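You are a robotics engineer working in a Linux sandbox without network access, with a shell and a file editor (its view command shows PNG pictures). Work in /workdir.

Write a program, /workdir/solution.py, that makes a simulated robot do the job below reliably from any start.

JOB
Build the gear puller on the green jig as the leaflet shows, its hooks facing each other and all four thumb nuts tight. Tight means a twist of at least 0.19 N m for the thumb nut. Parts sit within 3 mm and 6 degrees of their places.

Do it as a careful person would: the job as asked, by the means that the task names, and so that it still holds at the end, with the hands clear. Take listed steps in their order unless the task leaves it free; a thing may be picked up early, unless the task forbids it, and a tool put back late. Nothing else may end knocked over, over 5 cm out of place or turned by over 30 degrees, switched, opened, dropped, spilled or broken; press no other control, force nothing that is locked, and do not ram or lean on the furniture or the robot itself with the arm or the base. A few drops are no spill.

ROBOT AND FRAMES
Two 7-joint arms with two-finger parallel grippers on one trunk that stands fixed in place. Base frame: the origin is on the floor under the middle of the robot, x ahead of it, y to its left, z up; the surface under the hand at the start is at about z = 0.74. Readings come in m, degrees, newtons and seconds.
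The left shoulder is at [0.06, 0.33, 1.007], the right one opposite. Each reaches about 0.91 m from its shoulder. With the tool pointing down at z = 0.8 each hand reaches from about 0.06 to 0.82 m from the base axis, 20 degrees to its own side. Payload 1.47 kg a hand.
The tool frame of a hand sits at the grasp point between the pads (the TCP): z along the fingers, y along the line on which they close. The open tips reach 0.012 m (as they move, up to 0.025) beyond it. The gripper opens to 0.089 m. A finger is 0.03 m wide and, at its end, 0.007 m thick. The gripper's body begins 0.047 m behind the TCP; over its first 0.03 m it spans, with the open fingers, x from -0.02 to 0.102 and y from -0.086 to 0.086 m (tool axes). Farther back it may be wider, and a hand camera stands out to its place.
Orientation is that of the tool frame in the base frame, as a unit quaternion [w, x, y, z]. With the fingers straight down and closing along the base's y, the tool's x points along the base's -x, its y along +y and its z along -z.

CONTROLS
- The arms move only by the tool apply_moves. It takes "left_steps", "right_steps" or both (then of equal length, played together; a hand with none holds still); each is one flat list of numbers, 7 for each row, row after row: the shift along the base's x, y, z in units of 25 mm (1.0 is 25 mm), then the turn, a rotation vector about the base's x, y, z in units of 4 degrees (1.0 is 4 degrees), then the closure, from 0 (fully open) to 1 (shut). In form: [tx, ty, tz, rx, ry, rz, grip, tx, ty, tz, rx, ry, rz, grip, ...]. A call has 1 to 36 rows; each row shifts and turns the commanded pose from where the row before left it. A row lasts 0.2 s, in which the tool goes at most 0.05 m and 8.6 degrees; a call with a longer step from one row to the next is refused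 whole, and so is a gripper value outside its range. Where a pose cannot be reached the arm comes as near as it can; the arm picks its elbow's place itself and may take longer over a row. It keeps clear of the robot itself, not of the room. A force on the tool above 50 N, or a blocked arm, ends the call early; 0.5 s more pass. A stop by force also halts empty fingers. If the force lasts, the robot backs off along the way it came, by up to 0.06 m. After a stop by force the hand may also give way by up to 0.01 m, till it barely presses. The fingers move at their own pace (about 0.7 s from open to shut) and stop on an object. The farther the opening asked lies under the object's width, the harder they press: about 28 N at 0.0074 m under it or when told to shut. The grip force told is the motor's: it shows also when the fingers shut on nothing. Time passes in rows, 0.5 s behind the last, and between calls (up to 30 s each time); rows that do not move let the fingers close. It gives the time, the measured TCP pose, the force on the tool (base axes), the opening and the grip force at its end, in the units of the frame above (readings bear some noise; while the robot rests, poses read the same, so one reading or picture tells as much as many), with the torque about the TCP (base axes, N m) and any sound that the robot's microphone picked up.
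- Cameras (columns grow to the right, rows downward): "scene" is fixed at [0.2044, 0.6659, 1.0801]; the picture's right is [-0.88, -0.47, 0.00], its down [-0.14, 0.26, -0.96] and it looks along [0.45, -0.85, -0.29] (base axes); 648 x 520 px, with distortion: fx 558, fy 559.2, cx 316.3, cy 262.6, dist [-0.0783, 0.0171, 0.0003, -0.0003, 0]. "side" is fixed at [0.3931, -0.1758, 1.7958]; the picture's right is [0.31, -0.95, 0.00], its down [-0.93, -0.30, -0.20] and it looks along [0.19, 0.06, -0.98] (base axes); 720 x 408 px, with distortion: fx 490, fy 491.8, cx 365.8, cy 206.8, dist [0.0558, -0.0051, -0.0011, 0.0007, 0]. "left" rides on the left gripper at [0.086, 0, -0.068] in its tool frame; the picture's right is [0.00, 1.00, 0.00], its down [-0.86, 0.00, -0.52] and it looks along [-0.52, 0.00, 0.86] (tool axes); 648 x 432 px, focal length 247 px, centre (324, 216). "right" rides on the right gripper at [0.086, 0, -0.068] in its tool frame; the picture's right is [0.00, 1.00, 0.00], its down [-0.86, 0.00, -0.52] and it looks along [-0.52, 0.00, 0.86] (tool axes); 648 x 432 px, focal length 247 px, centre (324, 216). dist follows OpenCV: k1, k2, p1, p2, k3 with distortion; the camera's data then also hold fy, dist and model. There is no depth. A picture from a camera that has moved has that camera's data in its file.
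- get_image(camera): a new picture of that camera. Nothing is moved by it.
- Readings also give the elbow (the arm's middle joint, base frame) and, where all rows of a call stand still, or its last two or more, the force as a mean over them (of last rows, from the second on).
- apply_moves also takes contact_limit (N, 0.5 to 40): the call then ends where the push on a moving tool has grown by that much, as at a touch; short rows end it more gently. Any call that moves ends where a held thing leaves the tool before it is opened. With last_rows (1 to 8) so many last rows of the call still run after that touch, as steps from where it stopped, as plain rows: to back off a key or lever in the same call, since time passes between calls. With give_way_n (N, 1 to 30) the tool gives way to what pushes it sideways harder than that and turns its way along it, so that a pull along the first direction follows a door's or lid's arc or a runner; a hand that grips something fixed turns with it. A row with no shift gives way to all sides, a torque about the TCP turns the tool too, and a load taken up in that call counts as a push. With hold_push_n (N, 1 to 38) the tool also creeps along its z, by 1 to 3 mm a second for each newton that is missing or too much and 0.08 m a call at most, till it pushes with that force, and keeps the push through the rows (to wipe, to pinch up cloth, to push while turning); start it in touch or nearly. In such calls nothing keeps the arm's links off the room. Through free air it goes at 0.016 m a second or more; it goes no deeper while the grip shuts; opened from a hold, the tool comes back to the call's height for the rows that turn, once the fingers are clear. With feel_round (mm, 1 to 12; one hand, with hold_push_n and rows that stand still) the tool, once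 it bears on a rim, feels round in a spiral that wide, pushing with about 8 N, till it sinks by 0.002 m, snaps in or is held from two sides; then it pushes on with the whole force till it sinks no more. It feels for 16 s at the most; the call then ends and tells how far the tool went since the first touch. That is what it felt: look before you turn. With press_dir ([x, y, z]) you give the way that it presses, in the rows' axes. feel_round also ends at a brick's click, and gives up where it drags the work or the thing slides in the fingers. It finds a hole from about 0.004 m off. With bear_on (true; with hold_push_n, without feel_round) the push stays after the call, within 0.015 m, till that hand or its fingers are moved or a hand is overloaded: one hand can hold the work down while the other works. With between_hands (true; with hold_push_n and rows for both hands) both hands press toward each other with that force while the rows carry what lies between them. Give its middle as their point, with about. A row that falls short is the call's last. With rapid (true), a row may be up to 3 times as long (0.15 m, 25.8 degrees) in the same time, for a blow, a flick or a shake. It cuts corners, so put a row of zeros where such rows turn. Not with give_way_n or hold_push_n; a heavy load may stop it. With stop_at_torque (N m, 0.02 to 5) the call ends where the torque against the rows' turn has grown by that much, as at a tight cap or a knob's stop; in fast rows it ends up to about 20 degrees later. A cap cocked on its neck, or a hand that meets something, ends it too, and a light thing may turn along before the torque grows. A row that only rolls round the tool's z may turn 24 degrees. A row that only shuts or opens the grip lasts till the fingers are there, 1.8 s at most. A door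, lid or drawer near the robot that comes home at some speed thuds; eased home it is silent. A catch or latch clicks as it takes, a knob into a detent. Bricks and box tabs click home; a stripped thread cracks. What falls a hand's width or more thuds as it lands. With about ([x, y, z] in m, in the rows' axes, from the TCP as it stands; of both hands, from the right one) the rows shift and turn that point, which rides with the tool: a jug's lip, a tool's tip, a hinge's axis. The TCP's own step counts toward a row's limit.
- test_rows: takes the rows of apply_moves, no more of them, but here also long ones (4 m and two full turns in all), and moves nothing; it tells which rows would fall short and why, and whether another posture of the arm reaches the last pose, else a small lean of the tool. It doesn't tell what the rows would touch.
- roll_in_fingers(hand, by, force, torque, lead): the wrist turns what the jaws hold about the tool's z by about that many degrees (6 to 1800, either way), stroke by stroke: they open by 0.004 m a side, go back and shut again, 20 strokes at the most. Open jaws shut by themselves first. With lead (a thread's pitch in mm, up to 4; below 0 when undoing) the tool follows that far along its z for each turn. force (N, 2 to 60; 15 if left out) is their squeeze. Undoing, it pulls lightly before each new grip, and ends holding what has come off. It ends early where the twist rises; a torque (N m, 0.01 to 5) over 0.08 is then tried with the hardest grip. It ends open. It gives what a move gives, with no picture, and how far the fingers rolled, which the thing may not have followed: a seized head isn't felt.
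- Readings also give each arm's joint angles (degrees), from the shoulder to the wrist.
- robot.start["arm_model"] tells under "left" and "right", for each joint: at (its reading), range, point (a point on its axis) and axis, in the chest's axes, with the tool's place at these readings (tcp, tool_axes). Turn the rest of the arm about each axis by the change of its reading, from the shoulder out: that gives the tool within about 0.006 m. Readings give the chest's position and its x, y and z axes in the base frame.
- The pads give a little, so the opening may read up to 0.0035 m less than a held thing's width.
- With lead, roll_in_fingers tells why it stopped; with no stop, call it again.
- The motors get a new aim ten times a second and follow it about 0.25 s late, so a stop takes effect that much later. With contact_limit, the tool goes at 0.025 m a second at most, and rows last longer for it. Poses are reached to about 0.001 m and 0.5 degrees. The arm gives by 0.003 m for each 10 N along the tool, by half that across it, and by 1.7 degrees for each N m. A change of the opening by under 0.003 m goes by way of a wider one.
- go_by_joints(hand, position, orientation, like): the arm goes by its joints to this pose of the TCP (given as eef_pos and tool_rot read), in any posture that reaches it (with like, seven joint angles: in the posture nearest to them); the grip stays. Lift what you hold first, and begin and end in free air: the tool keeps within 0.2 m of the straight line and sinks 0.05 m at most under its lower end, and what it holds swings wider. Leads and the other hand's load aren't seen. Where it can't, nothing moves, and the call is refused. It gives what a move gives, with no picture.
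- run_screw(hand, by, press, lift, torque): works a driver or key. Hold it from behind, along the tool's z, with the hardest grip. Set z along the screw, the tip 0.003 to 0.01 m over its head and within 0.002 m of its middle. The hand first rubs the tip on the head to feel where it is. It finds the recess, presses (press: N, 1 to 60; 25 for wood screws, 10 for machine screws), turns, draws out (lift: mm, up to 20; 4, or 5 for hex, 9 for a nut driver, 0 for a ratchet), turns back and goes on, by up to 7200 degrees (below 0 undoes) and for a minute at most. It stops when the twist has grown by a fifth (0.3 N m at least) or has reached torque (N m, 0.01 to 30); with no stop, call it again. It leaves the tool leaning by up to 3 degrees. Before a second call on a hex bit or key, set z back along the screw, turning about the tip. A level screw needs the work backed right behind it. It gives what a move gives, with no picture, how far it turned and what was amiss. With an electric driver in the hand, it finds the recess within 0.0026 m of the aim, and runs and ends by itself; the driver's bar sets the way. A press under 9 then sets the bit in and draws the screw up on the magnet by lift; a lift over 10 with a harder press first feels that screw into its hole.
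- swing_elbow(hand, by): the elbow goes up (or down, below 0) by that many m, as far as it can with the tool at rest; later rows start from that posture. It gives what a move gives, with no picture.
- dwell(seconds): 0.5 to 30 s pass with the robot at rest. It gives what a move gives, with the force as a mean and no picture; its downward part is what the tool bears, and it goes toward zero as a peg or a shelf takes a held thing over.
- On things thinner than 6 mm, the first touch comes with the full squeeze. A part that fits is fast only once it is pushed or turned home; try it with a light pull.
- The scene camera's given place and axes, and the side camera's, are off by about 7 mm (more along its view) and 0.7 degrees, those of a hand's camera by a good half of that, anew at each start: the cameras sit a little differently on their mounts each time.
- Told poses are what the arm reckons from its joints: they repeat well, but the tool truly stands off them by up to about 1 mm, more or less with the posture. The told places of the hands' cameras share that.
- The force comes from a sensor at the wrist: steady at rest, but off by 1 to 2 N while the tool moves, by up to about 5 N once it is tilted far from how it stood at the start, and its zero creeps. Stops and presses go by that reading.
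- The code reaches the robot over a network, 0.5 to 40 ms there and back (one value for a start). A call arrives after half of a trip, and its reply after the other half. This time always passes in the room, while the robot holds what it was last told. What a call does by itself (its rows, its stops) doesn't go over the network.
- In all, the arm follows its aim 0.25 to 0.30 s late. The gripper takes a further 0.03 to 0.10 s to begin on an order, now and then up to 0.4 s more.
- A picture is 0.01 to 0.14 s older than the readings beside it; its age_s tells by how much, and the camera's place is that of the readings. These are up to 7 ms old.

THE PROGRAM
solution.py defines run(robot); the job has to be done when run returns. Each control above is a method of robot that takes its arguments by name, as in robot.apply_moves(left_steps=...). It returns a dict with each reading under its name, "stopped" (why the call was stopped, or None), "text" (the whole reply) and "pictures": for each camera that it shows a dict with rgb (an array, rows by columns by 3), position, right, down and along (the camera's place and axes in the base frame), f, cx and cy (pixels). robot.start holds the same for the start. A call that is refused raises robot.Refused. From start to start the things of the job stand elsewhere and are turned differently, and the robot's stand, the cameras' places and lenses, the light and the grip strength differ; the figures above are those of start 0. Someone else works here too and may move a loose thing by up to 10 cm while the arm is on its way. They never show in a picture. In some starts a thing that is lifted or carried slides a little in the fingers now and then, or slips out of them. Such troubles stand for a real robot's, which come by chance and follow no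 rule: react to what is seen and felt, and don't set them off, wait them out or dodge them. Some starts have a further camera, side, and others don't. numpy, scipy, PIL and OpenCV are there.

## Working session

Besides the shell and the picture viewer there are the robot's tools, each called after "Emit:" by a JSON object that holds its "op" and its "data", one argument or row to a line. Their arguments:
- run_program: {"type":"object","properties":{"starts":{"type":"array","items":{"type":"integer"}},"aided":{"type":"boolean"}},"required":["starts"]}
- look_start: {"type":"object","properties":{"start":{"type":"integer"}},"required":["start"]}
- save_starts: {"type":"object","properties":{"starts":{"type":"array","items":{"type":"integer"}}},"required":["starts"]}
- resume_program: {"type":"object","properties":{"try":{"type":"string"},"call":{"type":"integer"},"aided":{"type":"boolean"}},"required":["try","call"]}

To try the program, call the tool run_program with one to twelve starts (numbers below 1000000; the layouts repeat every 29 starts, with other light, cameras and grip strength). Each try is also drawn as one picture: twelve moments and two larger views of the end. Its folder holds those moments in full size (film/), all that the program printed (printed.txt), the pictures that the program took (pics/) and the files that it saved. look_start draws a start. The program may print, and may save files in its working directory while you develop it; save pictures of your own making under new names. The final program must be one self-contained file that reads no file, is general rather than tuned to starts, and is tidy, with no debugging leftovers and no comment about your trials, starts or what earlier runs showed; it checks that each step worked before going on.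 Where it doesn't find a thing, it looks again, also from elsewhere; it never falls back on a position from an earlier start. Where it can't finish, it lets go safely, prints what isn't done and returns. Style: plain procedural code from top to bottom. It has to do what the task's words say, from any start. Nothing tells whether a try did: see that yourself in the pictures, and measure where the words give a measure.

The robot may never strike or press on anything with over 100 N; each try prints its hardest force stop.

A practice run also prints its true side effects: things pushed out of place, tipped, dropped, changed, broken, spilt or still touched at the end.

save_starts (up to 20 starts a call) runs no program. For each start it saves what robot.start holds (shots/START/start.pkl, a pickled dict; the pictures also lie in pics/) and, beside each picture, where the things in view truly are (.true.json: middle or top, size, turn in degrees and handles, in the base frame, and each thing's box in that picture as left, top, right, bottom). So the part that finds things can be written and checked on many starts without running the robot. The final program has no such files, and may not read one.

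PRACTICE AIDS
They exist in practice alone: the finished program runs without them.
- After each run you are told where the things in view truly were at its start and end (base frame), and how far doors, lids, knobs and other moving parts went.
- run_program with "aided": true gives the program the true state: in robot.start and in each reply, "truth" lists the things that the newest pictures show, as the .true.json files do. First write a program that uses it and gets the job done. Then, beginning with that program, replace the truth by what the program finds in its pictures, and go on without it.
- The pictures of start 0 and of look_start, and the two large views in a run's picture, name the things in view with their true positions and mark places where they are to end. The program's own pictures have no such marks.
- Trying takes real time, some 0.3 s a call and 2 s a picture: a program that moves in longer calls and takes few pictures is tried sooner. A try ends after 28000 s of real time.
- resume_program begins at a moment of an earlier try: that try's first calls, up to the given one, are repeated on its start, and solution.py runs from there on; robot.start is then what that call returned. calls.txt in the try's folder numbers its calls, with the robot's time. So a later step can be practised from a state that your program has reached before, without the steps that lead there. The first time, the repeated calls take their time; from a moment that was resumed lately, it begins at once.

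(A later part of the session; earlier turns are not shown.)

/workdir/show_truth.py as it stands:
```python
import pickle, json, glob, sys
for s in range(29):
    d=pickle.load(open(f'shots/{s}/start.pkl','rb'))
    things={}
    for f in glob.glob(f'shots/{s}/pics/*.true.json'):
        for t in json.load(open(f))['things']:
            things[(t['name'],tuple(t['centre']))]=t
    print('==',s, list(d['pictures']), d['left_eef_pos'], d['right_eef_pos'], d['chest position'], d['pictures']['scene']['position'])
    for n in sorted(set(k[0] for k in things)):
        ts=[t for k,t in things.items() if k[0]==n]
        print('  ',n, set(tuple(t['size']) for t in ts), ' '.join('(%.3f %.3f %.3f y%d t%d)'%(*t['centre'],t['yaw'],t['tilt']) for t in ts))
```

View /workdir/pics/m.png

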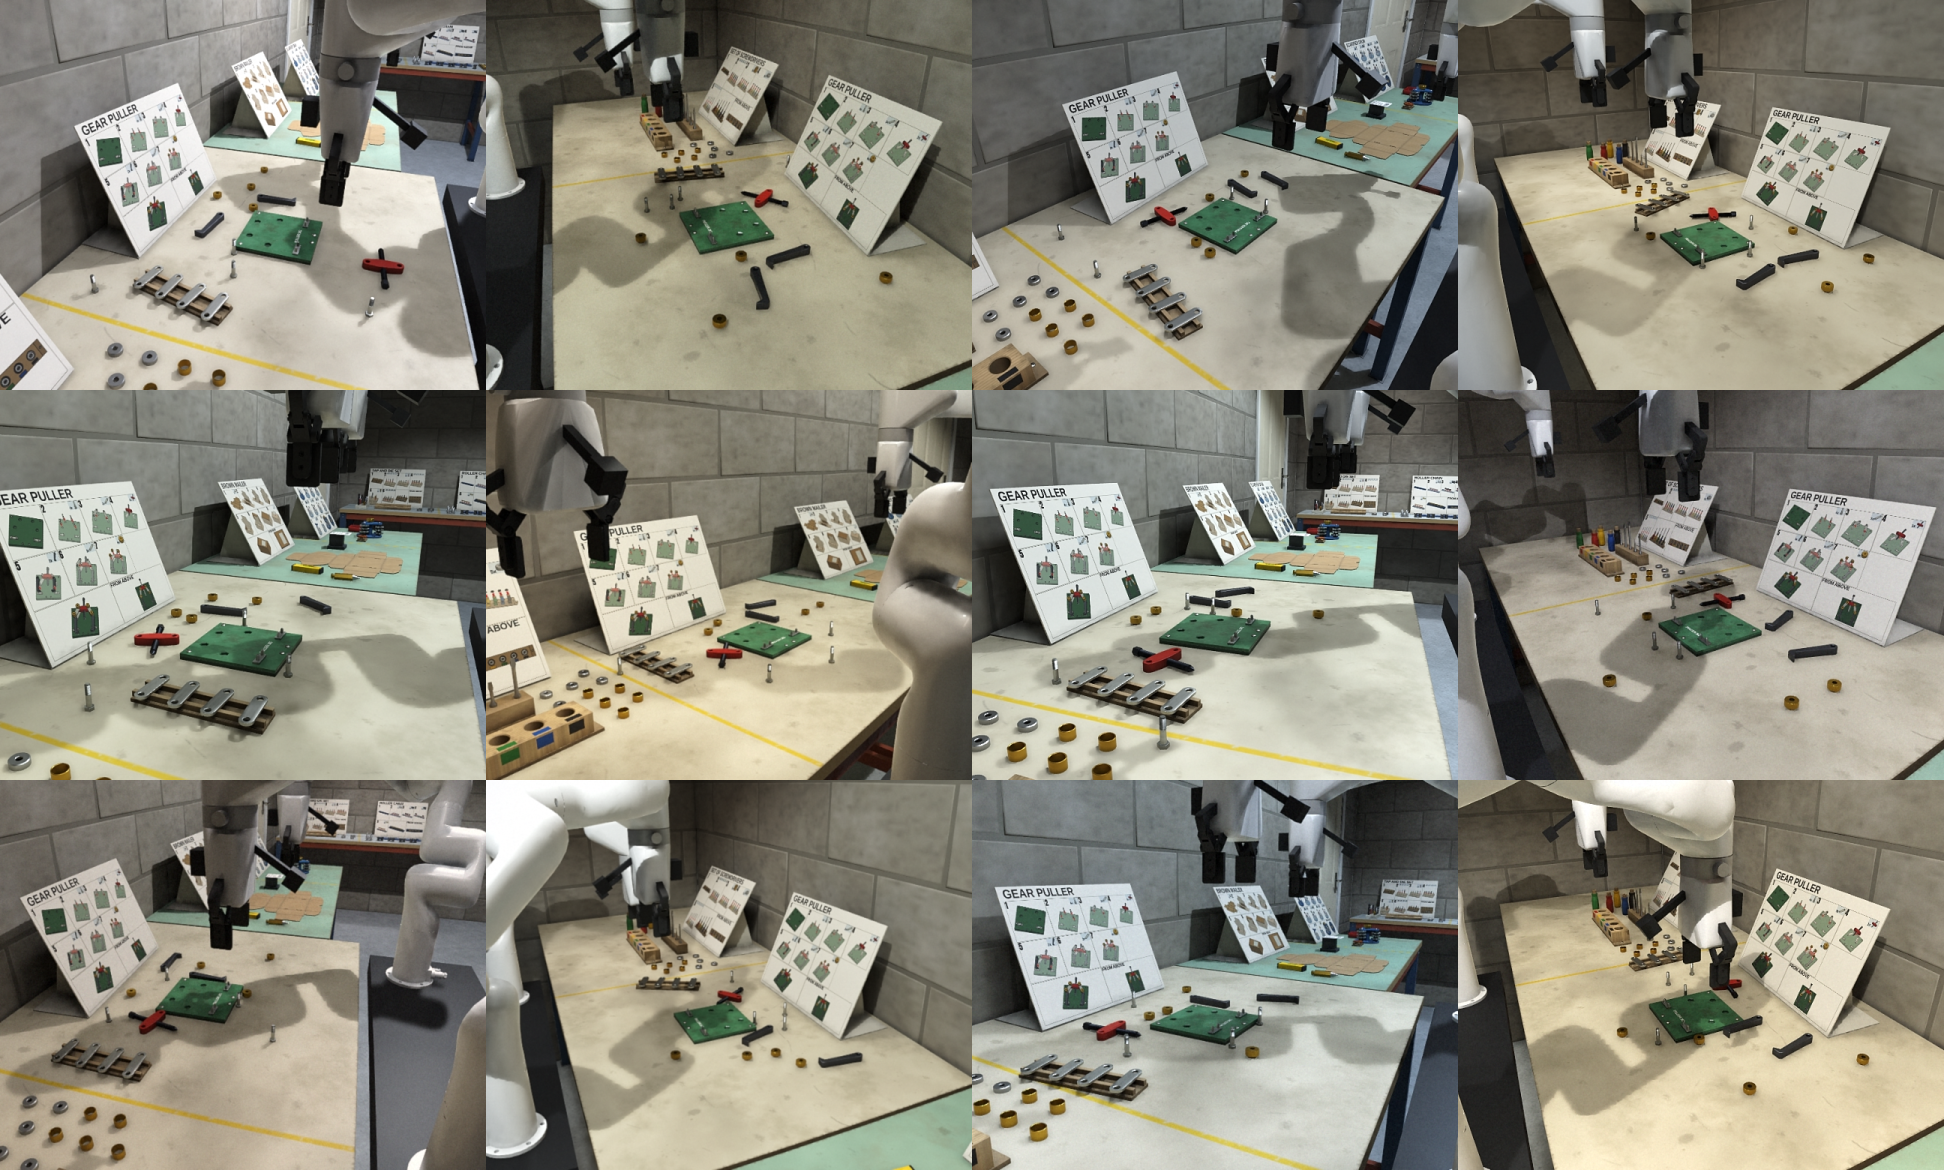

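```bash
cd /workdir; python3 show_truth.py | tail -n +120 | cut -c1-190 | grep -v -e strap -e yoke | head -60; cat > geo.py <<'E'
import numpy as np, cv2, pickle
def ray(p,u,v):
    fy=p.get('fy',p['f'])
    x,y=(u-p['cx'])/p['f'],(v-p['cy'])/fy
    if 'dist' in p:
        K=np.array([[p['f'],0,p['cx']],[0,fy,p['cy']],[0,0,1]])
        x,y=cv2.undistortPoints(np.array([[[u,v]]],float),K,np.array(p['dist'],float))[0,0]
    return x*np.array(p['right'])+y*np.array(p['down'])+np.array(p['along'])
def onz(p,u,v,z):
    r=ray(p,u,v); o=np.array(p['position']); return o+r*(z-o[2])/r[2]
E
python3 -c "
from geo import *
d=pickle.load(open('shots/0/start.pkl','rb'))
p=d['pictures']['side']
for uv in [(340,85),(540,143),(362,172),(432,195),(412,270),(340,245)]: print(onz(p,*uv,0.745))
"
```

```text
== 17 ['scene', 'right', 'left', 'side'] [0.3732, 0.2741, 1.0937] [0.4453, -0.1254, 1.0156] [0.0001, 0.0, 1.007] [ 0.3647 -0.8395  1.1349]
   brass ferrule {(0.02, 0.02, 0.014)} (0.618 0.395 0.747 y-90 t0)
   puller bolt {(0.015, 0.013, 0.039)} (0.797 0.345 0.760 y-16 t0) (0.718 -0.098 0.760 y-142 t0) (0.748 0.042 0.760 y4 t0) (0.562 0.292 0.760 y-17 t0)
   puller leg {(0.029, 0.106, 0.016)} (0.798 -0.132 0.748 y91 t180) (0.755 -0.225 0.748 y-159 t0)
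   thumb nut {(0.024, 0.024, 0.015)} (0.675 -0.203 0.748 y178 t0) (0.467 -0.078 0.748 y-133 t0) (0.698 -0.368 0.748 y159 t0) (0.550 -0.256 0.748 y63 t0)
== 18 ['scene', 'right', 'left', 'side'] [0.4307, 0.1706, 1.0411] [0.4194, -0.1959, 1.0434] [-0.0001, 0.0, 1.007] [ 0.0255 -0.7718  1.1041]
   puller bolt {(0.015, 0.013, 0.039)} (0.832 0.156 0.760 y-43 t0) (0.409 -0.168 0.760 y110 t0) (0.797 -0.158 0.760 y92 t0) (0.443 0.015 0.760 y-103 t0)
   puller leg {(0.029, 0.106, 0.016)} (0.686 -0.277 0.748 y75 t180) (0.542 -0.403 0.748 y87 t0)
   thumb nut {(0.024, 0.024, 0.015)} (0.455 -0.059 0.748 y-110 t0) (0.414 -0.107 0.748 y-147 t0) (0.779 -0.272 0.748 y97 t0) (0.707 -0.347 0.748 y151 t0)
== 19 ['scene', 'right', 'left', 'side'] [0.4215, 0.1905, 1.0557] [0.4232, -0.1895, 1.0477] [0.0, -0.0, 1.007] [-0.0043 -1.0037  1.4311]
   puller bolt {(0.015, 0.013, 0.039)} (0.499 -0.151 0.760 y66 t0) (0.728 -0.098 0.760 y-62 t0) (0.481 0.118 0.760 y57 t0) (0.696 -0.017 0.760 y132 t0)
   puller leg {(0.029, 0.106, 0.016)} (0.616 -0.121 0.748 y94 t180) (0.831 -0.253 0.748 y-49 t0)
   thumb nut {(0.024, 0.024, 0.015)} (0.728 -0.137 0.748 y-91 t0) (0.694 -0.212 0.748 y-36 t0) (0.633 0.150 0.748 y4 t0) (0.600 -0.186 0.748 y-114 t0)
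== 20 ['scene', 'right', 'left', 'side'] [0.4084, 0.2867, 1.0408] [0.3787, -0.1002, 1.0903] [-0.0001, 0.0002, 1.0068] [ 0.2698 -0.7481  1.2138]
   puller bolt {(0.015, 0.013, 0.039)} (0.755 0.319 0.760 y75 t0) (0.655 0.205 0.760 y-151 t0) (0.424 -0.057 0.760 y-88 t0) (0.405 0.191 0.760 y-81 t0)
   puller leg {(0.029, 0.106, 0.016)} (0.698 -0.083 0.748 y92 t180) (0.665 -0.258 0.748 y-95 t0)
   thumb nut {(0.024, 0.024, 0.015)} (0.491 -0.174 0.748 y118 t0) (0.748 -0.173 0.748 y-164 t0) (0.471 0.109 0.748 y107 t0) (0.711 0.030 0.748 y3 t0)
== 21 ['scene', 'right', 'left', 'side'] [0.4127, 0.2102, 1.0616] [0.4607, -0.1828, 0.9862] [0.0, 0.0001, 1.0068] [0.2922 0.772  1.1097]
   brass ferrule {(0.02, 0.02, 0.014)} (0.568 0.395 0.747 y-90 t0)
   puller bolt {(0.015, 0.013, 0.039)} (0.769 0.078 0.760 y-63 t0) (0.401 0.155 0.760 y-80 t0) (0.592 0.090 0.760 y90 t0) (0.566 0.198 0.760 y57 t0)
   puller leg {(0.029, 0.106, 0.016)} (0.665 -0.211 0.748 y126 t180) (0.797 -0.285 0.748 y180 t0)
   thumb nut {(0.024, 0.024, 0.015)} (0.607 -0.284 0.748 y161 t0) (0.577 -0.166 0.748 y-75 t0) (0.402 -0.003 0.748 y158 t0) (0.560 -0.118 0.748 y3 t0)
== 22 ['scene', 'right', 'left', 'side'] [0.4281, 0.1757, 1.0385] [0.4069, -0.2208, 1.0631] [-0.0001, -0.0, 1.007] [0.124  1.0221 1.271 ]
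   puller bolt {(0.015, 0.013, 0.039)} (0.669 -0.023 0.760 y-53 t0) (0.589 0.073 0.760 y168 t0) (0.588 0.116 0.760 y-65 t0) (0.598 0.040 0.760 y118 t0)
   puller leg {(0.029, 0.106, 0.016)} (0.596 -0.224 0.748 y93 t180) (0.667 -0.432 0.748 y104 t0)
   thumb nut {(0.024, 0.024, 0.015)} (0.457 -0.107 0.748 y-40 t0) (0.736 -0.190 0.748 y-21 t0) (0.545 0.115 0.748 y92 t0) (0.493 -0.330 0.748 y171 t0)
== 23 ['scene', 'right', 'left', 'side'] [0.4526, 0.284, 0.9918] [0.3877, -0.0551, 1.0668] [0.0, 0.0, 1.007] [-0.0561  1.0291  1.1795]
   puller bolt {(0.015, 0.013, 0.039)} (0.879 0.291 0.760 y-82 t0) (0.428 0.052 0.760 y150 t0) (0.707 0.031 0.760 y-67 t0) (0.605 0.183 0.760 y-48 t0)
   puller leg {(0.029, 0.106, 0.016)} (0.656 -0.060 0.748 y76 t180) (0.687 -0.158 0.748 y8 t0)
   thumb nut {(0.024, 0.024, 0.015)} (0.567 -0.152 0.748 y137 t0) (0.460 0.004 0.748 y-146 t0) (0.507 -0.060 0.748 y16 t0) (0.553 -0.065 0.748 y-105 t0)
== 24 ['scene', 'right', 'left', 'side'] [0.4761, 0.242, 0.9833] [0.428, -0.1759, 1.0192] [0.0001, -0.0001, 1.0069] [0.1739 0.7041 1.0651]
   puller bolt {(0.015, 0.013, 0.039)} (0.603 0.138 0.760 y-16 t0) (0.442 -0.098 0.760 y-14 t0) (0.376 -0.141 0.760 y-81 t0) (0.561 0.152 0.760 y-143 t0)
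   puller leg {(0.029, 0.106, 0.016)} (0.689 -0.271 0.748 y130 t180) (0.749 -0.148 0.748 y164 t0)
   thumb nut {(0.024, 0.024, 0.015)} (0.461 -0.270 0.748 y151 t0) (0.753 -0.043 0.748 y178 t0) (0.537 -0.244 0.748 y148 t0) (0.588 -0.200 0.748 y10 t0)
== 25 ['scene', 'right', 'left', 'side'] [0.337, 0.6195, 1.0048] [0.4451, -0.1261, 1.0564] [0.0001, 0.0002, 1.0069] [ 0.1761 -0.8736  1.1291]
   puller bolt {(0.015, 0.013, 0.039)} (0.729 0.270 0.760 y-57 t0) (0.516 0.033 0.760 y106 t0) (0.770 -0.021 0.760 y-147 t0) (0.679 0.280 0.760 y-142 t0)
   puller leg {(0.029, 0.106, 0.016)} (0.754 -0.252 0.748 y113 t180) (0.630 -0.426 0.748 y-37 t0)
   thumb nut {(0.024, 0.024, 0.015)} (0.783 -0.067 0.748 y121 t0) (0.609 -0.202 0.748 y35 t0) (0.526 -0.218 0.748 y-146 t0) (0.558 -0.299 0.748 y-119 t0)
== 26 ['scene', 'right', 'left', 'side'] [0.4499, 0.1091, 1.0018] [0.4214, -0.1917, 1.0224] [0.0002, -0.0001, 1.0071] [0.3272 0.7009 1.1208]
   puller bolt {(0.015, 0.013, 0.039)} (0.704 0.161 0.760 y-85 t0) (0.467 -0.064 0.760 y-174 t0) (0.772 0.026 0.760 y-126 t0) (0.556 -0.263 0.760 y140 t0)
   puller leg {(0.029, 0.106, 0.016)} (0.684 -0.332 0.748 y99 t180) (0.412 -0.233 0.748 y-157 t0)
   thumb nut {(0.024, 0.024, 0.015)} (0.472 -0.124 0.748 y-97 t0) (0.755 -0.041 0.748 y-43 t0) (0.394 -0.104 0.748 y-71 t0) (0.563 -0.372 0.748 y-35 t0)
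== 27 ['scene', 'right', 'left', 'side'] [0.4389, 0.1477, 0.9936] [0.3588, -0.1567, 1.0914] [-0.0, -0.0, 1.007] [-0.0902  0.905   1.3996]
   puller bolt {(0.015, 0.013, 0.039)} (0.721 -0.021 0.760 y-57 t0) (0.393 0.064 0.760 y2 t0) (0.560 0.184 0.760 y120 t0) (0.801 -0.086 0.760 y63 t0)
   puller leg {(0.029, 0.106, 0.016)} (0.718 -0.095 0.748 y105 t180) (0.654 -0.268 0.748 y59 t0)
   thumb nut {(0.024, 0.024, 0.015)} (0.723 0.122 0.748 y169 t0) (0.590 -0.155 0.748 y57 t0) (0.409 -0.064 0.748 y-96 t0) (0.454 -0.049 0.748 y-93 t0)
== 28 ['scene', 'right', 'left', 'side'] [0.3763, 0.1061, 1.0877] [0.4334, -0.1631, 1.0467] [0.0002, 0.0002, 1.007] [ 0.1072 -0.7265  1.054 ]
   puller bolt {(0.015, 0.013, 0.039)} (0.705 -0.104 0.760 y-93 t0) (0.812 0.178 0.760 y-179 t0) (0.746 0.114 0.760 y85 t0) (0.514 0.333 0.760 y2 t0)
   puller leg {(0.029, 0.106, 0.016)} (0.736 -0.238 0.748 y105 t180) (0.591 -0.257 0.748 y124 t0)
   thumb nut {(0.024, 0.024, 0.015)} (0.458 -0.034 0.748 y119 t0) (0.437 -0.296 0.748 y-60 t0) (0.770 -0.057 0.747 y71 t0) (0.488 -0.265 0.748 y-62 t0)
[0.84806998 0.0348675  0.745     ]
[ 0.85386528 -0.43373926  0.745     ]
[ 0.66835439 -0.07716925  0.745     ]
[ 0.66641265 -0.23960069  0.745     ]
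[ 0.49664595 -0.24551046  0.745     ]
[ 0.49953325 -0.08261588  0.745     ]
```

```bash
cd /workdir; cat > lib0.py <<'E'
import numpy as np, pickle
from scipy.spatial.transform import Rotation as Rot
DOWN = np.array([[-1.0,0,0],[0,1,0],[0,0,-1]])
S={}
def rot_of(q): return Rot.from_quat([q[1],q[2],q[3],q[0]]).as_matrix()
def tool(yaw=0,pitch=0):
    # pitch>0: fingers lean forward (along +x at yaw 0)
    return Rot.from_euler('z',yaw,degrees=True).as_matrix()@Rot.from_euler('y',-pitch,degrees=True).as_matrix()@DOWN
def pose(h):
    r=S['r']; return np.array(r[h+'_eef_pos']), rot_of(r[h+'_tool_rot'])
def go(robot,h,p,R,g=0,step=0.03,**kw):
    p0,R0=pose(h)
    d=np.array(p)-p0; w=Rot.from_matrix(R@R0.T).as_rotvec(degrees=True)
    n=int(max(1,np.ceil(np.linalg.norm(d)/step),np.ceil(np.linalg.norm(w)/8)))
    rows=[list(d/n/0.025)+list(w/n/4)+[g]]*n
    while rows:
        r=robot.apply_moves(**{h+'_steps':[float(x) for row in rows[:36] for x in row]},**kw); rows=rows[36:]
        S['r']=r
    print(h,'go',np.round(p,4),'->',r[h+'_eef_pos'],r[h+'_tool_rot'],r['stopped'],r['clock'],list(r.get('pictures',{})))
    return r
def snap(robot,h,name):
    r=robot.get_image(camera=h)
    pickle.dump(r,open(name+'.pkl','wb'))
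    return r
E
cat lib0.py > solution.py; cat >> solution.py <<'E'
def run(robot):
    S['r']=robot.start
    r=go(robot,'right',[0.68,-0.2,1.0],tool(0,15))
    print(r['text']); print(r.keys())
    r=snap(robot,'right','a0'); print(r['text']); print(r.keys())
    go(robot,'right',[0.76,-0.2,0.93],tool(0,20))
    snap(robot,'right','a1')
    go(robot,'right',[0.80,-0.2,0.97],tool(0,20))
    snap(robot,'right','a2')
    go(robot,'right',[0.80,-0.1,0.97],tool(0,20))
    snap(robot,'right','a3')
    go(robot,'right',[0.80,-0.3,0.97],tool(0,20))
    snap(robot,'right','a4')
    go(robot,'right',[0.60,-0.16,0.85],tool(0,0))
    snap(robot,'right','a5')
    go(robot,'right',[0.60,-0.16,0.83],tool(0,-25))
    snap(robot,'right','a6')
    go(robot,'right',[0.58,-0.16,0.80],tool(0,0))
    snap(robot,'right','a7')
E
```

```text
(no output)
```

Emit:
{"op": "run_program", "data": {
  "starts": [0],
  "aided": true
}}

```text
start 0: the program ran to its end; ended at 14 s after 16 calls; force stops 0; side effects: none; picture: runs/003_start0/film.png
truly, at the start (base frame, m): puller bolt middle [0.686, -0.264, 0.76], turned -2.0 degrees; puller bolt middle [0.654, -0.259, 0.76], turned 82.0 degrees; puller bolt middle [0.439, 0.205, 0.76], turned 164.0 degrees; puller bolt middle [0.512, -0.073, 0.76], turned 61.0 degrees; link strap middle [0.496, 0.106, 0.757], turned -74.0 degrees; link strap middle [0.546, 0.119, 0.757], turned -78.0 degrees; link strap middle [0.597, 0.132, 0.757], turned -73.0 degrees; link strap middle [0.647, 0.145, 0.757], turned -76.0 degrees; red puller yoke middle [0.841, 0.155, 0.748], turned 165.0 degrees; puller leg middle [0.743, -0.204, 0.748], turned 108.0 degrees; puller leg middle [0.739, -0.459, 0.748], turned -75.0 degrees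; thumb nut middle [0.497, -0.002, 0.748], turned -75.0 degrees; thumb nut middle [0.462, -0.174, 0.748], turned 27.0 degrees; thumb nut middle [0.72, -0.092, 0.748], turned -136.0 degrees; thumb nut middle [0.521, -0.337, 0.748], turned 65.0 degrees; strap rest middle [0.572, 0.125, 0.747], turned 14.0 degrees
truly, at the end (base frame, m): puller bolt middle [0.686, -0.264, 0.76], turned -2.0 degrees; puller bolt middle [0.654, -0.259, 0.76], turned 82.0 degrees; puller bolt middle [0.439, 0.205, 0.76], turned 164.0 degrees; puller bolt middle [0.512, -0.073, 0.76], turned 61.0 degrees; link strap middle [0.496, 0.106, 0.757], turned -74.0 degrees; link strap middle [0.546, 0.119, 0.757], turned -78.0 degrees; link strap middle [0.597, 0.132, 0.757], turned -73.0 degrees; link strap middle [0.647, 0.145, 0.757], turned -76.0 degrees; red puller yoke middle [0.841, 0.155, 0.748], turned 165.0 degrees; puller leg middle [0.743, -0.204, 0.748], turned 108.0 degrees; puller leg middle [0.739, -0.459, 0.748], turned -75.0 degrees; thumb nut middle [0.497, -0.002, 0.748], turned -75.0 degrees; thumb nut middle [0.462, -0.174, 0.748], turned 27.0 degrees; thumb nut middle [0.72, -0.092, 0.748], turned -136.0 degrees; thumb nut middle [0.521, -0.337, 0.748], turned 65.0 degrees; strap rest middle [0.572, 0.125, 0.747], turned 14.0 degrees
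right go [ 0.68 -0.2   1.  ] -> [0.6805, -0.1993, 1.0005] [0.131, 0.0, 0.991, 0.001] None 2.6 []
clock: 2.6
left_eef_pos: [0.4565, 0.0733, 1.0013]
left_tool_rot: [0.001, 0.0, 1.0, 0.0]
left_force: [-0.3, 0.1, -0.2]
left_moment: [-0.02, -0.05, 0.0]
left_opening: 0.0889
left_finger_force: 0.1
left_joint angles: [27.3, -0.7, 5.6, 112.1, 0.1, 68.6, -147.2]
left_elbow: [0.101, 0.3031, 1.301]
right_eef_pos: [0.6805, -0.1993, 1.0005]
right_tool_rot: [0.131, 0.0, 0.991, 0.001]
right_force: [-0.2, 0.6, 0.7]
right_moment: [-0.07, -0.03, -0.01]
right_opening: 0.0889
right_finger_force: 0.0
right_joint angles: [147.0, -33.2, -118.9, 88.1, -38.1, 63.6, -145.9]
right_elbow: [0.2369, -0.3902, 1.2379]
right joints allow a turn about the tool's z of: [330.0, -40.0]
chest position: [-0.0002, -0.0001, 1.0071]
chest axes: [[1.0, 0.0001, 0.0], [-0.0001, 1.0, -0.0001], [0.0, 0.0001, 1.0]]
dict_keys(['stopped', 'text', 'clock', 'left_eef_pos', 'left_tool_rot', 'left_force', 'left_moment', 'left_opening', 'left_finger_force', 'left_joint angles', 'left_elbow', 'right_eef_pos', 'right_tool_rot', 'right_force', 'right_moment', 'right_opening', 'right_finger_force', 'right_joint angles', 'right_elbow', "right joints allow a turn about the tool's z of", 'chest position', 'chest axes', 'truth', 'pictures'])
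taken
dict_keys(['stopped', 'text', 'taken', 'truth', 'pictures'])
right go [ 0.76 -0.2   0.93] -> [0.7599, -0.2014, 0.9294] [0.171, 0.0, 0.985, -0.002] None 3.9 []
right go [ 0.8  -0.2   0.97] -> [0.7998, -0.1995, 0.9702] [0.175, 0.0, 0.985, 0.002] None 4.9 []
right go [ 0.8  -0.1   0.97] -> [0.7997, -0.1219, 0.9704] [0.174, 0.0, 0.985, 0.0] None 6.4 []
right go [ 0.8  -0.3   0.97] -> [0.8002, -0.3006, 0.9692] [0.175, 0.0, 0.985, 0.0] None 8.3 []
right go [ 0.6  -0.16  0.85] -> [0.6003, -0.1586, 0.8505] [0.0, 0.0, 1.0, -0.002] None 11.2 []
right go [ 0.6  -0.16  0.83] -> [0.5997, -0.1607, 0.8303] [-0.216, 0.001, 0.976, 0.003] None 12.6 []
right go [ 0.58 -0.16  0.8 ] -> [0.5794, -0.1601, 0.7998] [-0.002, 0.001, 1.0, -0.001] None 14.0 []
```

```bash
cd /workdir; ls -R runs/003_start0 | head -60; cat runs/003_start0/calls.txt | cut -c1-200
```

```text
runs/003_start0:
a0.pkl
a1.pkl
a2.pkl
a3.pkl
a4.pkl
a5.pkl
a6.pkl
a7.pkl
calls.txt
film
film.png
pics
printed.txt
solution.py

runs/003_start0/film:
00_0s.png
01_0s.png
02_6s.png
03_6s.png
04_6s.png
05_6s.png
06_13s.png
07_13s.png
08_13s.png
09_13s.png
10_14s.png
11_14s.png

runs/003_start0/pics:
000_left.json
000_left.png
000_right.json
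000_right.png
000_scene.json
000_scene.png
000_side.json
000_side.png
002_right.json
002_right.png
004_right.json
004_right.png
006_right.json
006_right.png
009_right.json
009_right.png
011_right.json
011_right.png
013_right.json
013_right.png
016_right.json
016_right.png
018_right.json
018_right.png
1 2.6 s apply_moves
2 2.6 s get_image
3 3.9 s apply_moves
4 3.9 s get_image
5 4.9 s apply_moves
6 4.9 s get_image
7 6.4 s apply_moves
8 6.4 s get_image
9 8.3 s apply_moves
10 8.3 s get_image
11 11.2 s apply_moves
12 11.2 s get_image
13 12.6 s apply_moves
14 12.6 s get_image
15 14.0 s apply_moves
16 14.0 s get_image
```

```bash
cd /workdir; python3 -c "
import cv2, numpy as np
P='runs/003_start0/pics/'
for n in ['004','006','011']:
    im=cv2.imread(P+n+'_right.png'); im=cv2.rotate(im,cv2.ROTATE_180)
    cv2.imwrite('pics/l%s.png'%n,cv2.resize(im,None,fx=2.5,fy=2.5,interpolation=cv2.INTER_CUBIC))
"
```

```text
(no output)
```

View /workdir/pics/l004.png

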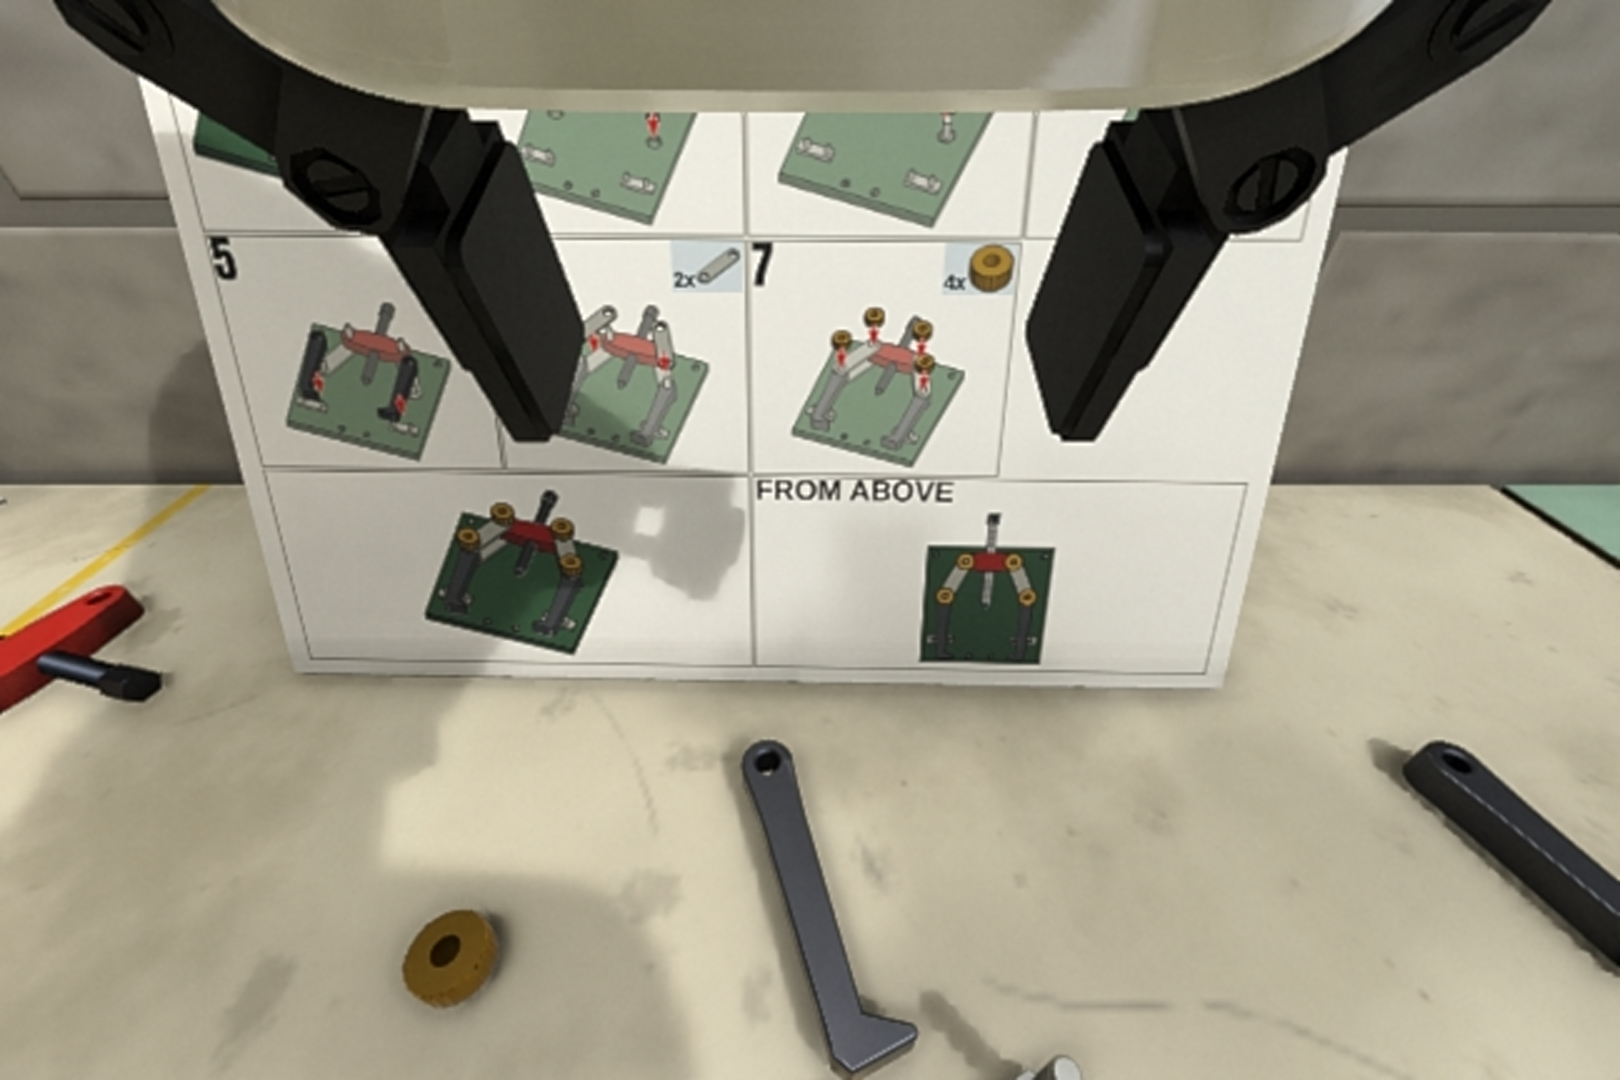

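View /workdir/pics/l006.png

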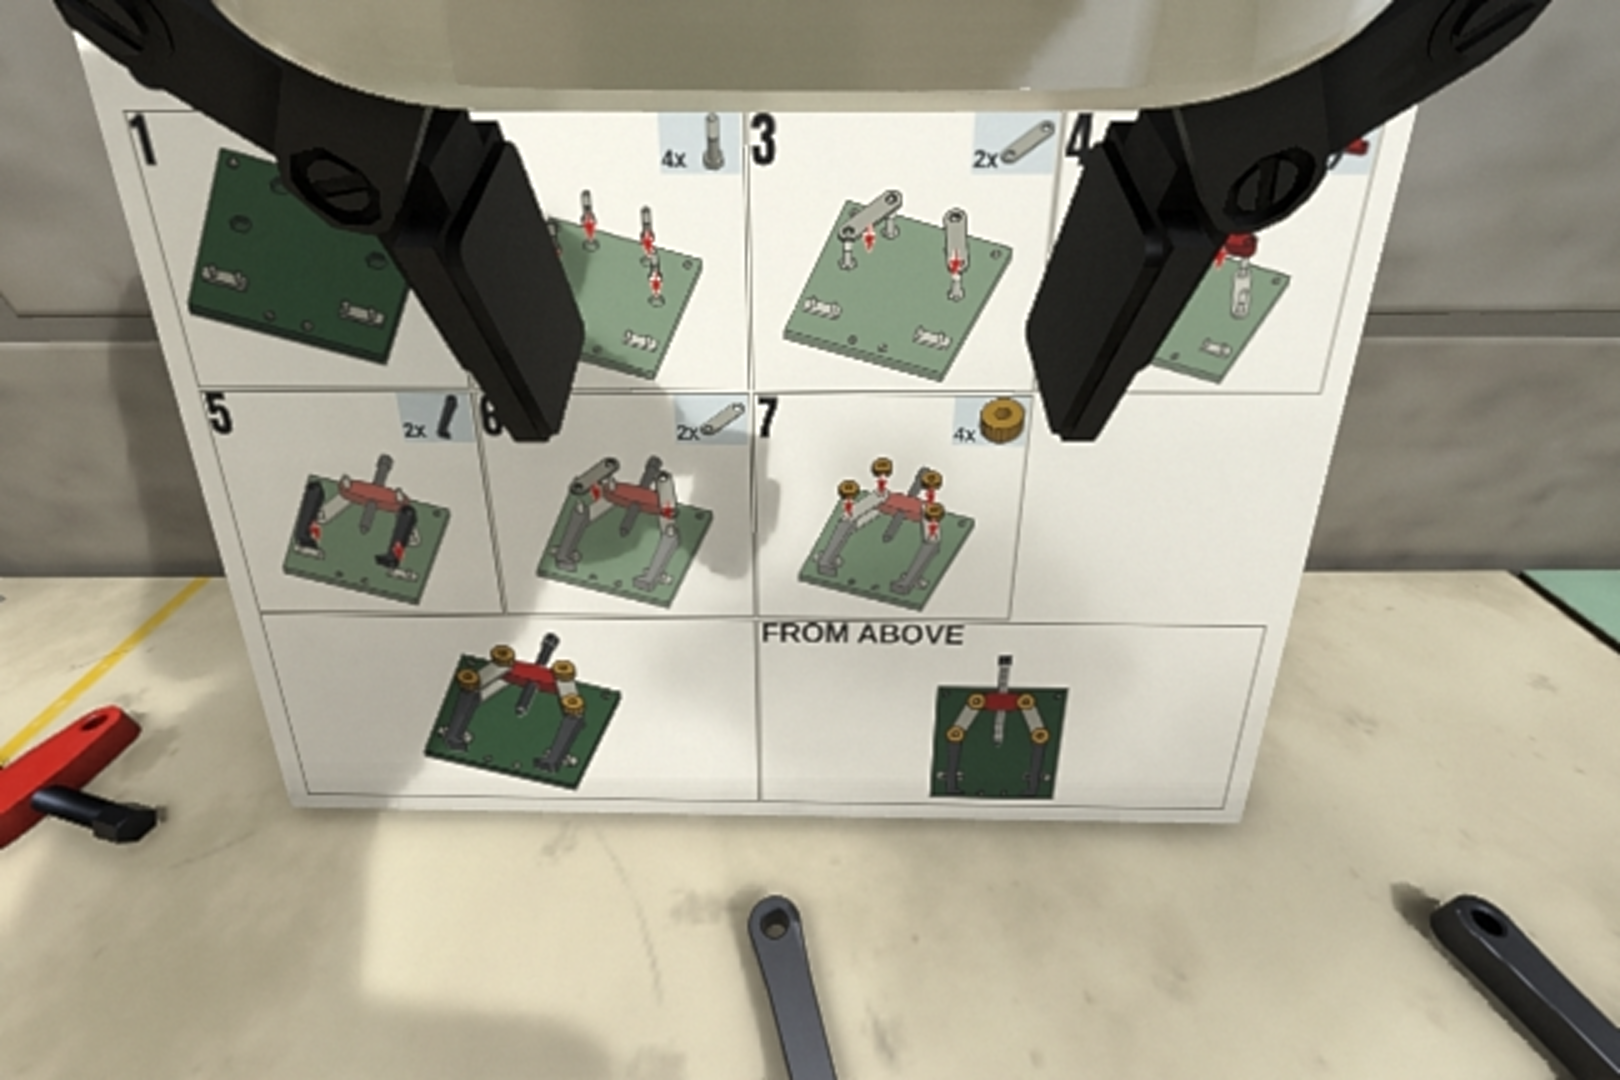

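```bash
cd /workdir; python3 -c "
import cv2, numpy as np
P='runs/003_start0/pics/'
for n in ['013','016','018']:
    im=cv2.imread(P+n+'_right.png'); im=cv2.rotate(im,cv2.ROTATE_180)
    cv2.imwrite('pics/l%s.png'%n,cv2.resize(im,None,fx=2.2,fy=2.2,interpolation=cv2.INTER_CUBIC))
"
```

```text
(no output)
```

View /workdir/pics/l016.png

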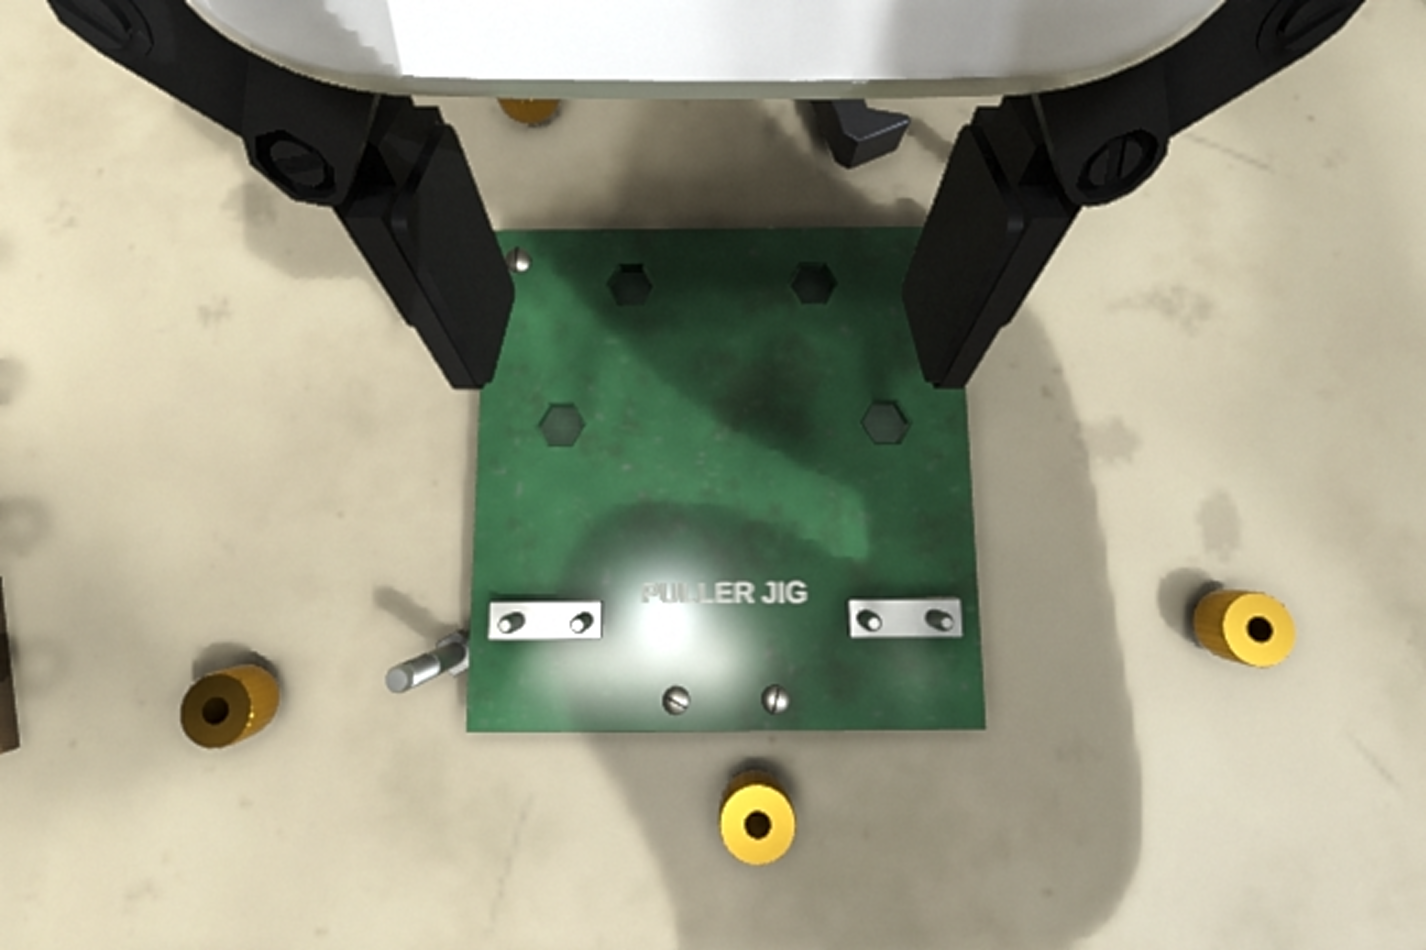

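View /workdir/pics/l018.png

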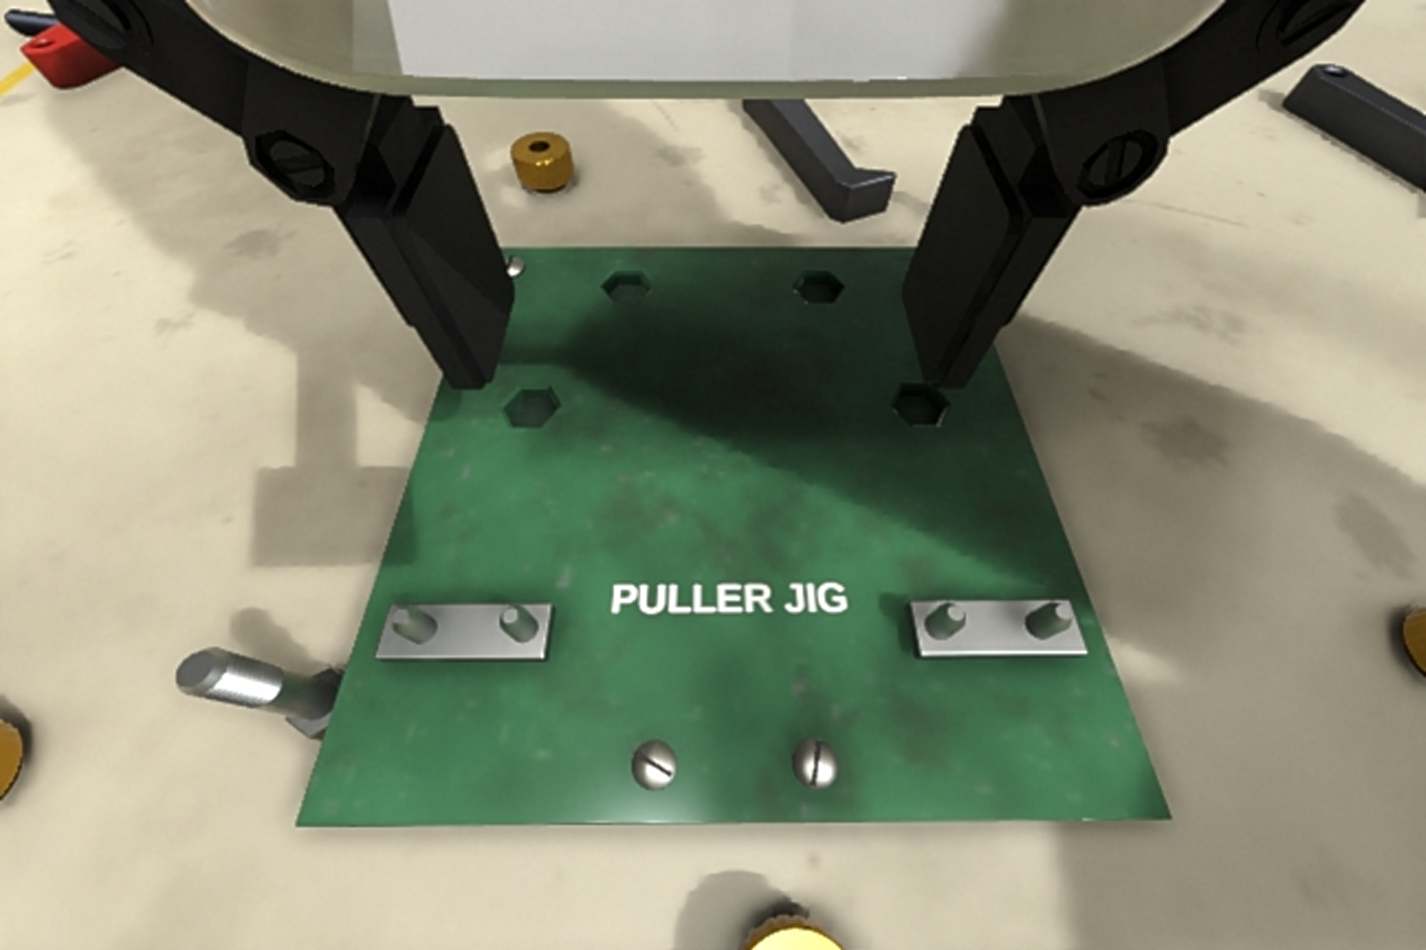

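```bash
cd /workdir; cat >> geo.py <<'E'
def proj(p,P):
    d=np.asarray(P,float)-np.array(p['position'])
    z=d@np.array(p['along']); x=d@np.array(p['right'])/z; y=d@np.array(p['down'])/z
    if 'dist' in p:
        k1,k2,p1,p2,k3=p['dist']; r2=x*x+y*y; k=1+k1*r2+k2*r2*r2+k3*r2**3
        x,y=x*k+2*p1*x*y+p2*(r2+2*x*x), y*k+p1*(r2+2*y*y)+2*p2*x*y
    return np.stack([np.where(z>0,x*p['f']+p['cx'],-9),y*p.get('fy',p['f'])+p['cy']],-1)
def rect(p,z,x0,x1,y0,y1,res):
    xs=np.arange(x1,x0,-res); ys=np.arange(y1,y0,-res)
    X,Y=np.meshgrid(xs,ys,indexing='ij')
    uv=proj(p,np.stack([X,Y,np.full_like(X,z)],-1)).astype(np.float32)
    return cv2.remap(p['rgb'],uv[...,0],uv[...,1],cv2.INTER_CUBIC)
E
python3 -c "
from geo import *
from PIL import Image
ims=[]
for s in range(29):
    d=pickle.load(open(f'shots/{s}/start.pkl','rb'))
    im=rect(d['pictures']['side'],0.745,0.2,1.1,-0.6,0.6,0.0025)
    hsv=cv2.cvtColor(im,cv2.COLOR_RGB2HSV)
    m=((hsv[...,0]>55)&(hsv[...,0]<95)&(hsv[...,1]>80)).astype(np.uint8); m[:100]=0; m[:,420:]=0
    m=cv2.morphologyEx(m,cv2.MORPH_CLOSE,np.ones((5,5)))
    c=max(cv2.findContours(m,0,1)[0],key=cv2.contourArea); (u,v),(w,h),a=cv2.minAreaRect(c)
    print(s,'jig %.3f %.3f  %.3f %.3f ang %.1f'%(1.1-v*.0025,0.6-u*.0025,w*.0025,h*.0025,(a+45)%90-45))
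    for x in (0.8,0.9): cv2.line(im,(0,int((1.1-x)/.0025)),(480,int((1.1-x)/.0025)),(0,0,255),1)
    cv2.putText(im,str(s),(5,25),0,0.9,(255,0,0),2)
    ims.append(im)
ims+= [ims[0]*0]*3
for k in range(2): Image.fromarray(np.vstack([np.hstack(ims[i:i+4]) for i in range(16*k,16*k+16,4)])).save('pics/m%d.png'%k)
"
```

```text
0 jig 0.581 -0.161  0.168 0.163 ang 0.0
1 jig 0.568 0.004  0.170 0.163 ang 0.0
2 jig 0.573 -0.076  0.170 0.168 ang 0.0
3 jig 0.703 -0.056  0.052 0.155 ang -11.3
4 jig 0.595 -0.065  0.135 0.165 ang 0.0
5 jig 0.574 -0.018  0.168 0.165 ang 0.0
6 jig 0.631 -0.126  0.162 0.167 ang 0.0
7 jig 0.633 0.040  0.170 0.165 ang 0.0
8 jig 0.579 -0.071  0.168 0.163 ang 0.0
9 jig 0.576 -0.078  0.173 0.165 ang 0.0
10 jig 0.576 -0.071  0.168 0.163 ang 0.0
11 jig 0.580 -0.020  0.170 0.165 ang 0.0
12 jig 0.581 -0.024  0.168 0.168 ang 0.0
13 jig 0.573 -0.166  0.170 0.163 ang 0.0
14 jig 0.625 0.026  0.170 0.163 ang 0.0
15 jig 0.578 0.041  0.165 0.163 ang 0.0
16 jig 0.568 0.083  0.170 0.165 ang 0.0
17 jig 0.641 -0.018  0.168 0.165 ang 0.0
18 jig 0.578 -0.120  0.170 0.165 ang 0.0
19 jig 0.575 -0.010  0.165 0.160 ang 0.0
20 jig 0.580 0.035  0.165 0.170 ang 0.0
21 jig 0.583 -0.013  0.170 0.165 ang 0.0
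22 jig 0.569 -0.064  0.168 0.163 ang 0.0
23 jig 0.583 0.096  0.165 0.163 ang 0.0
24 jig 0.571 -0.062  0.165 0.167 ang 0.0
25 jig 0.664 -0.049  0.168 0.163 ang 0.0
26 jig 0.575 -0.118  0.170 0.165 ang 0.0
27 jig 0.574 0.036  0.168 0.163 ang 0.0
28 jig 0.579 -0.070  0.168 0.160 ang 0.0
```

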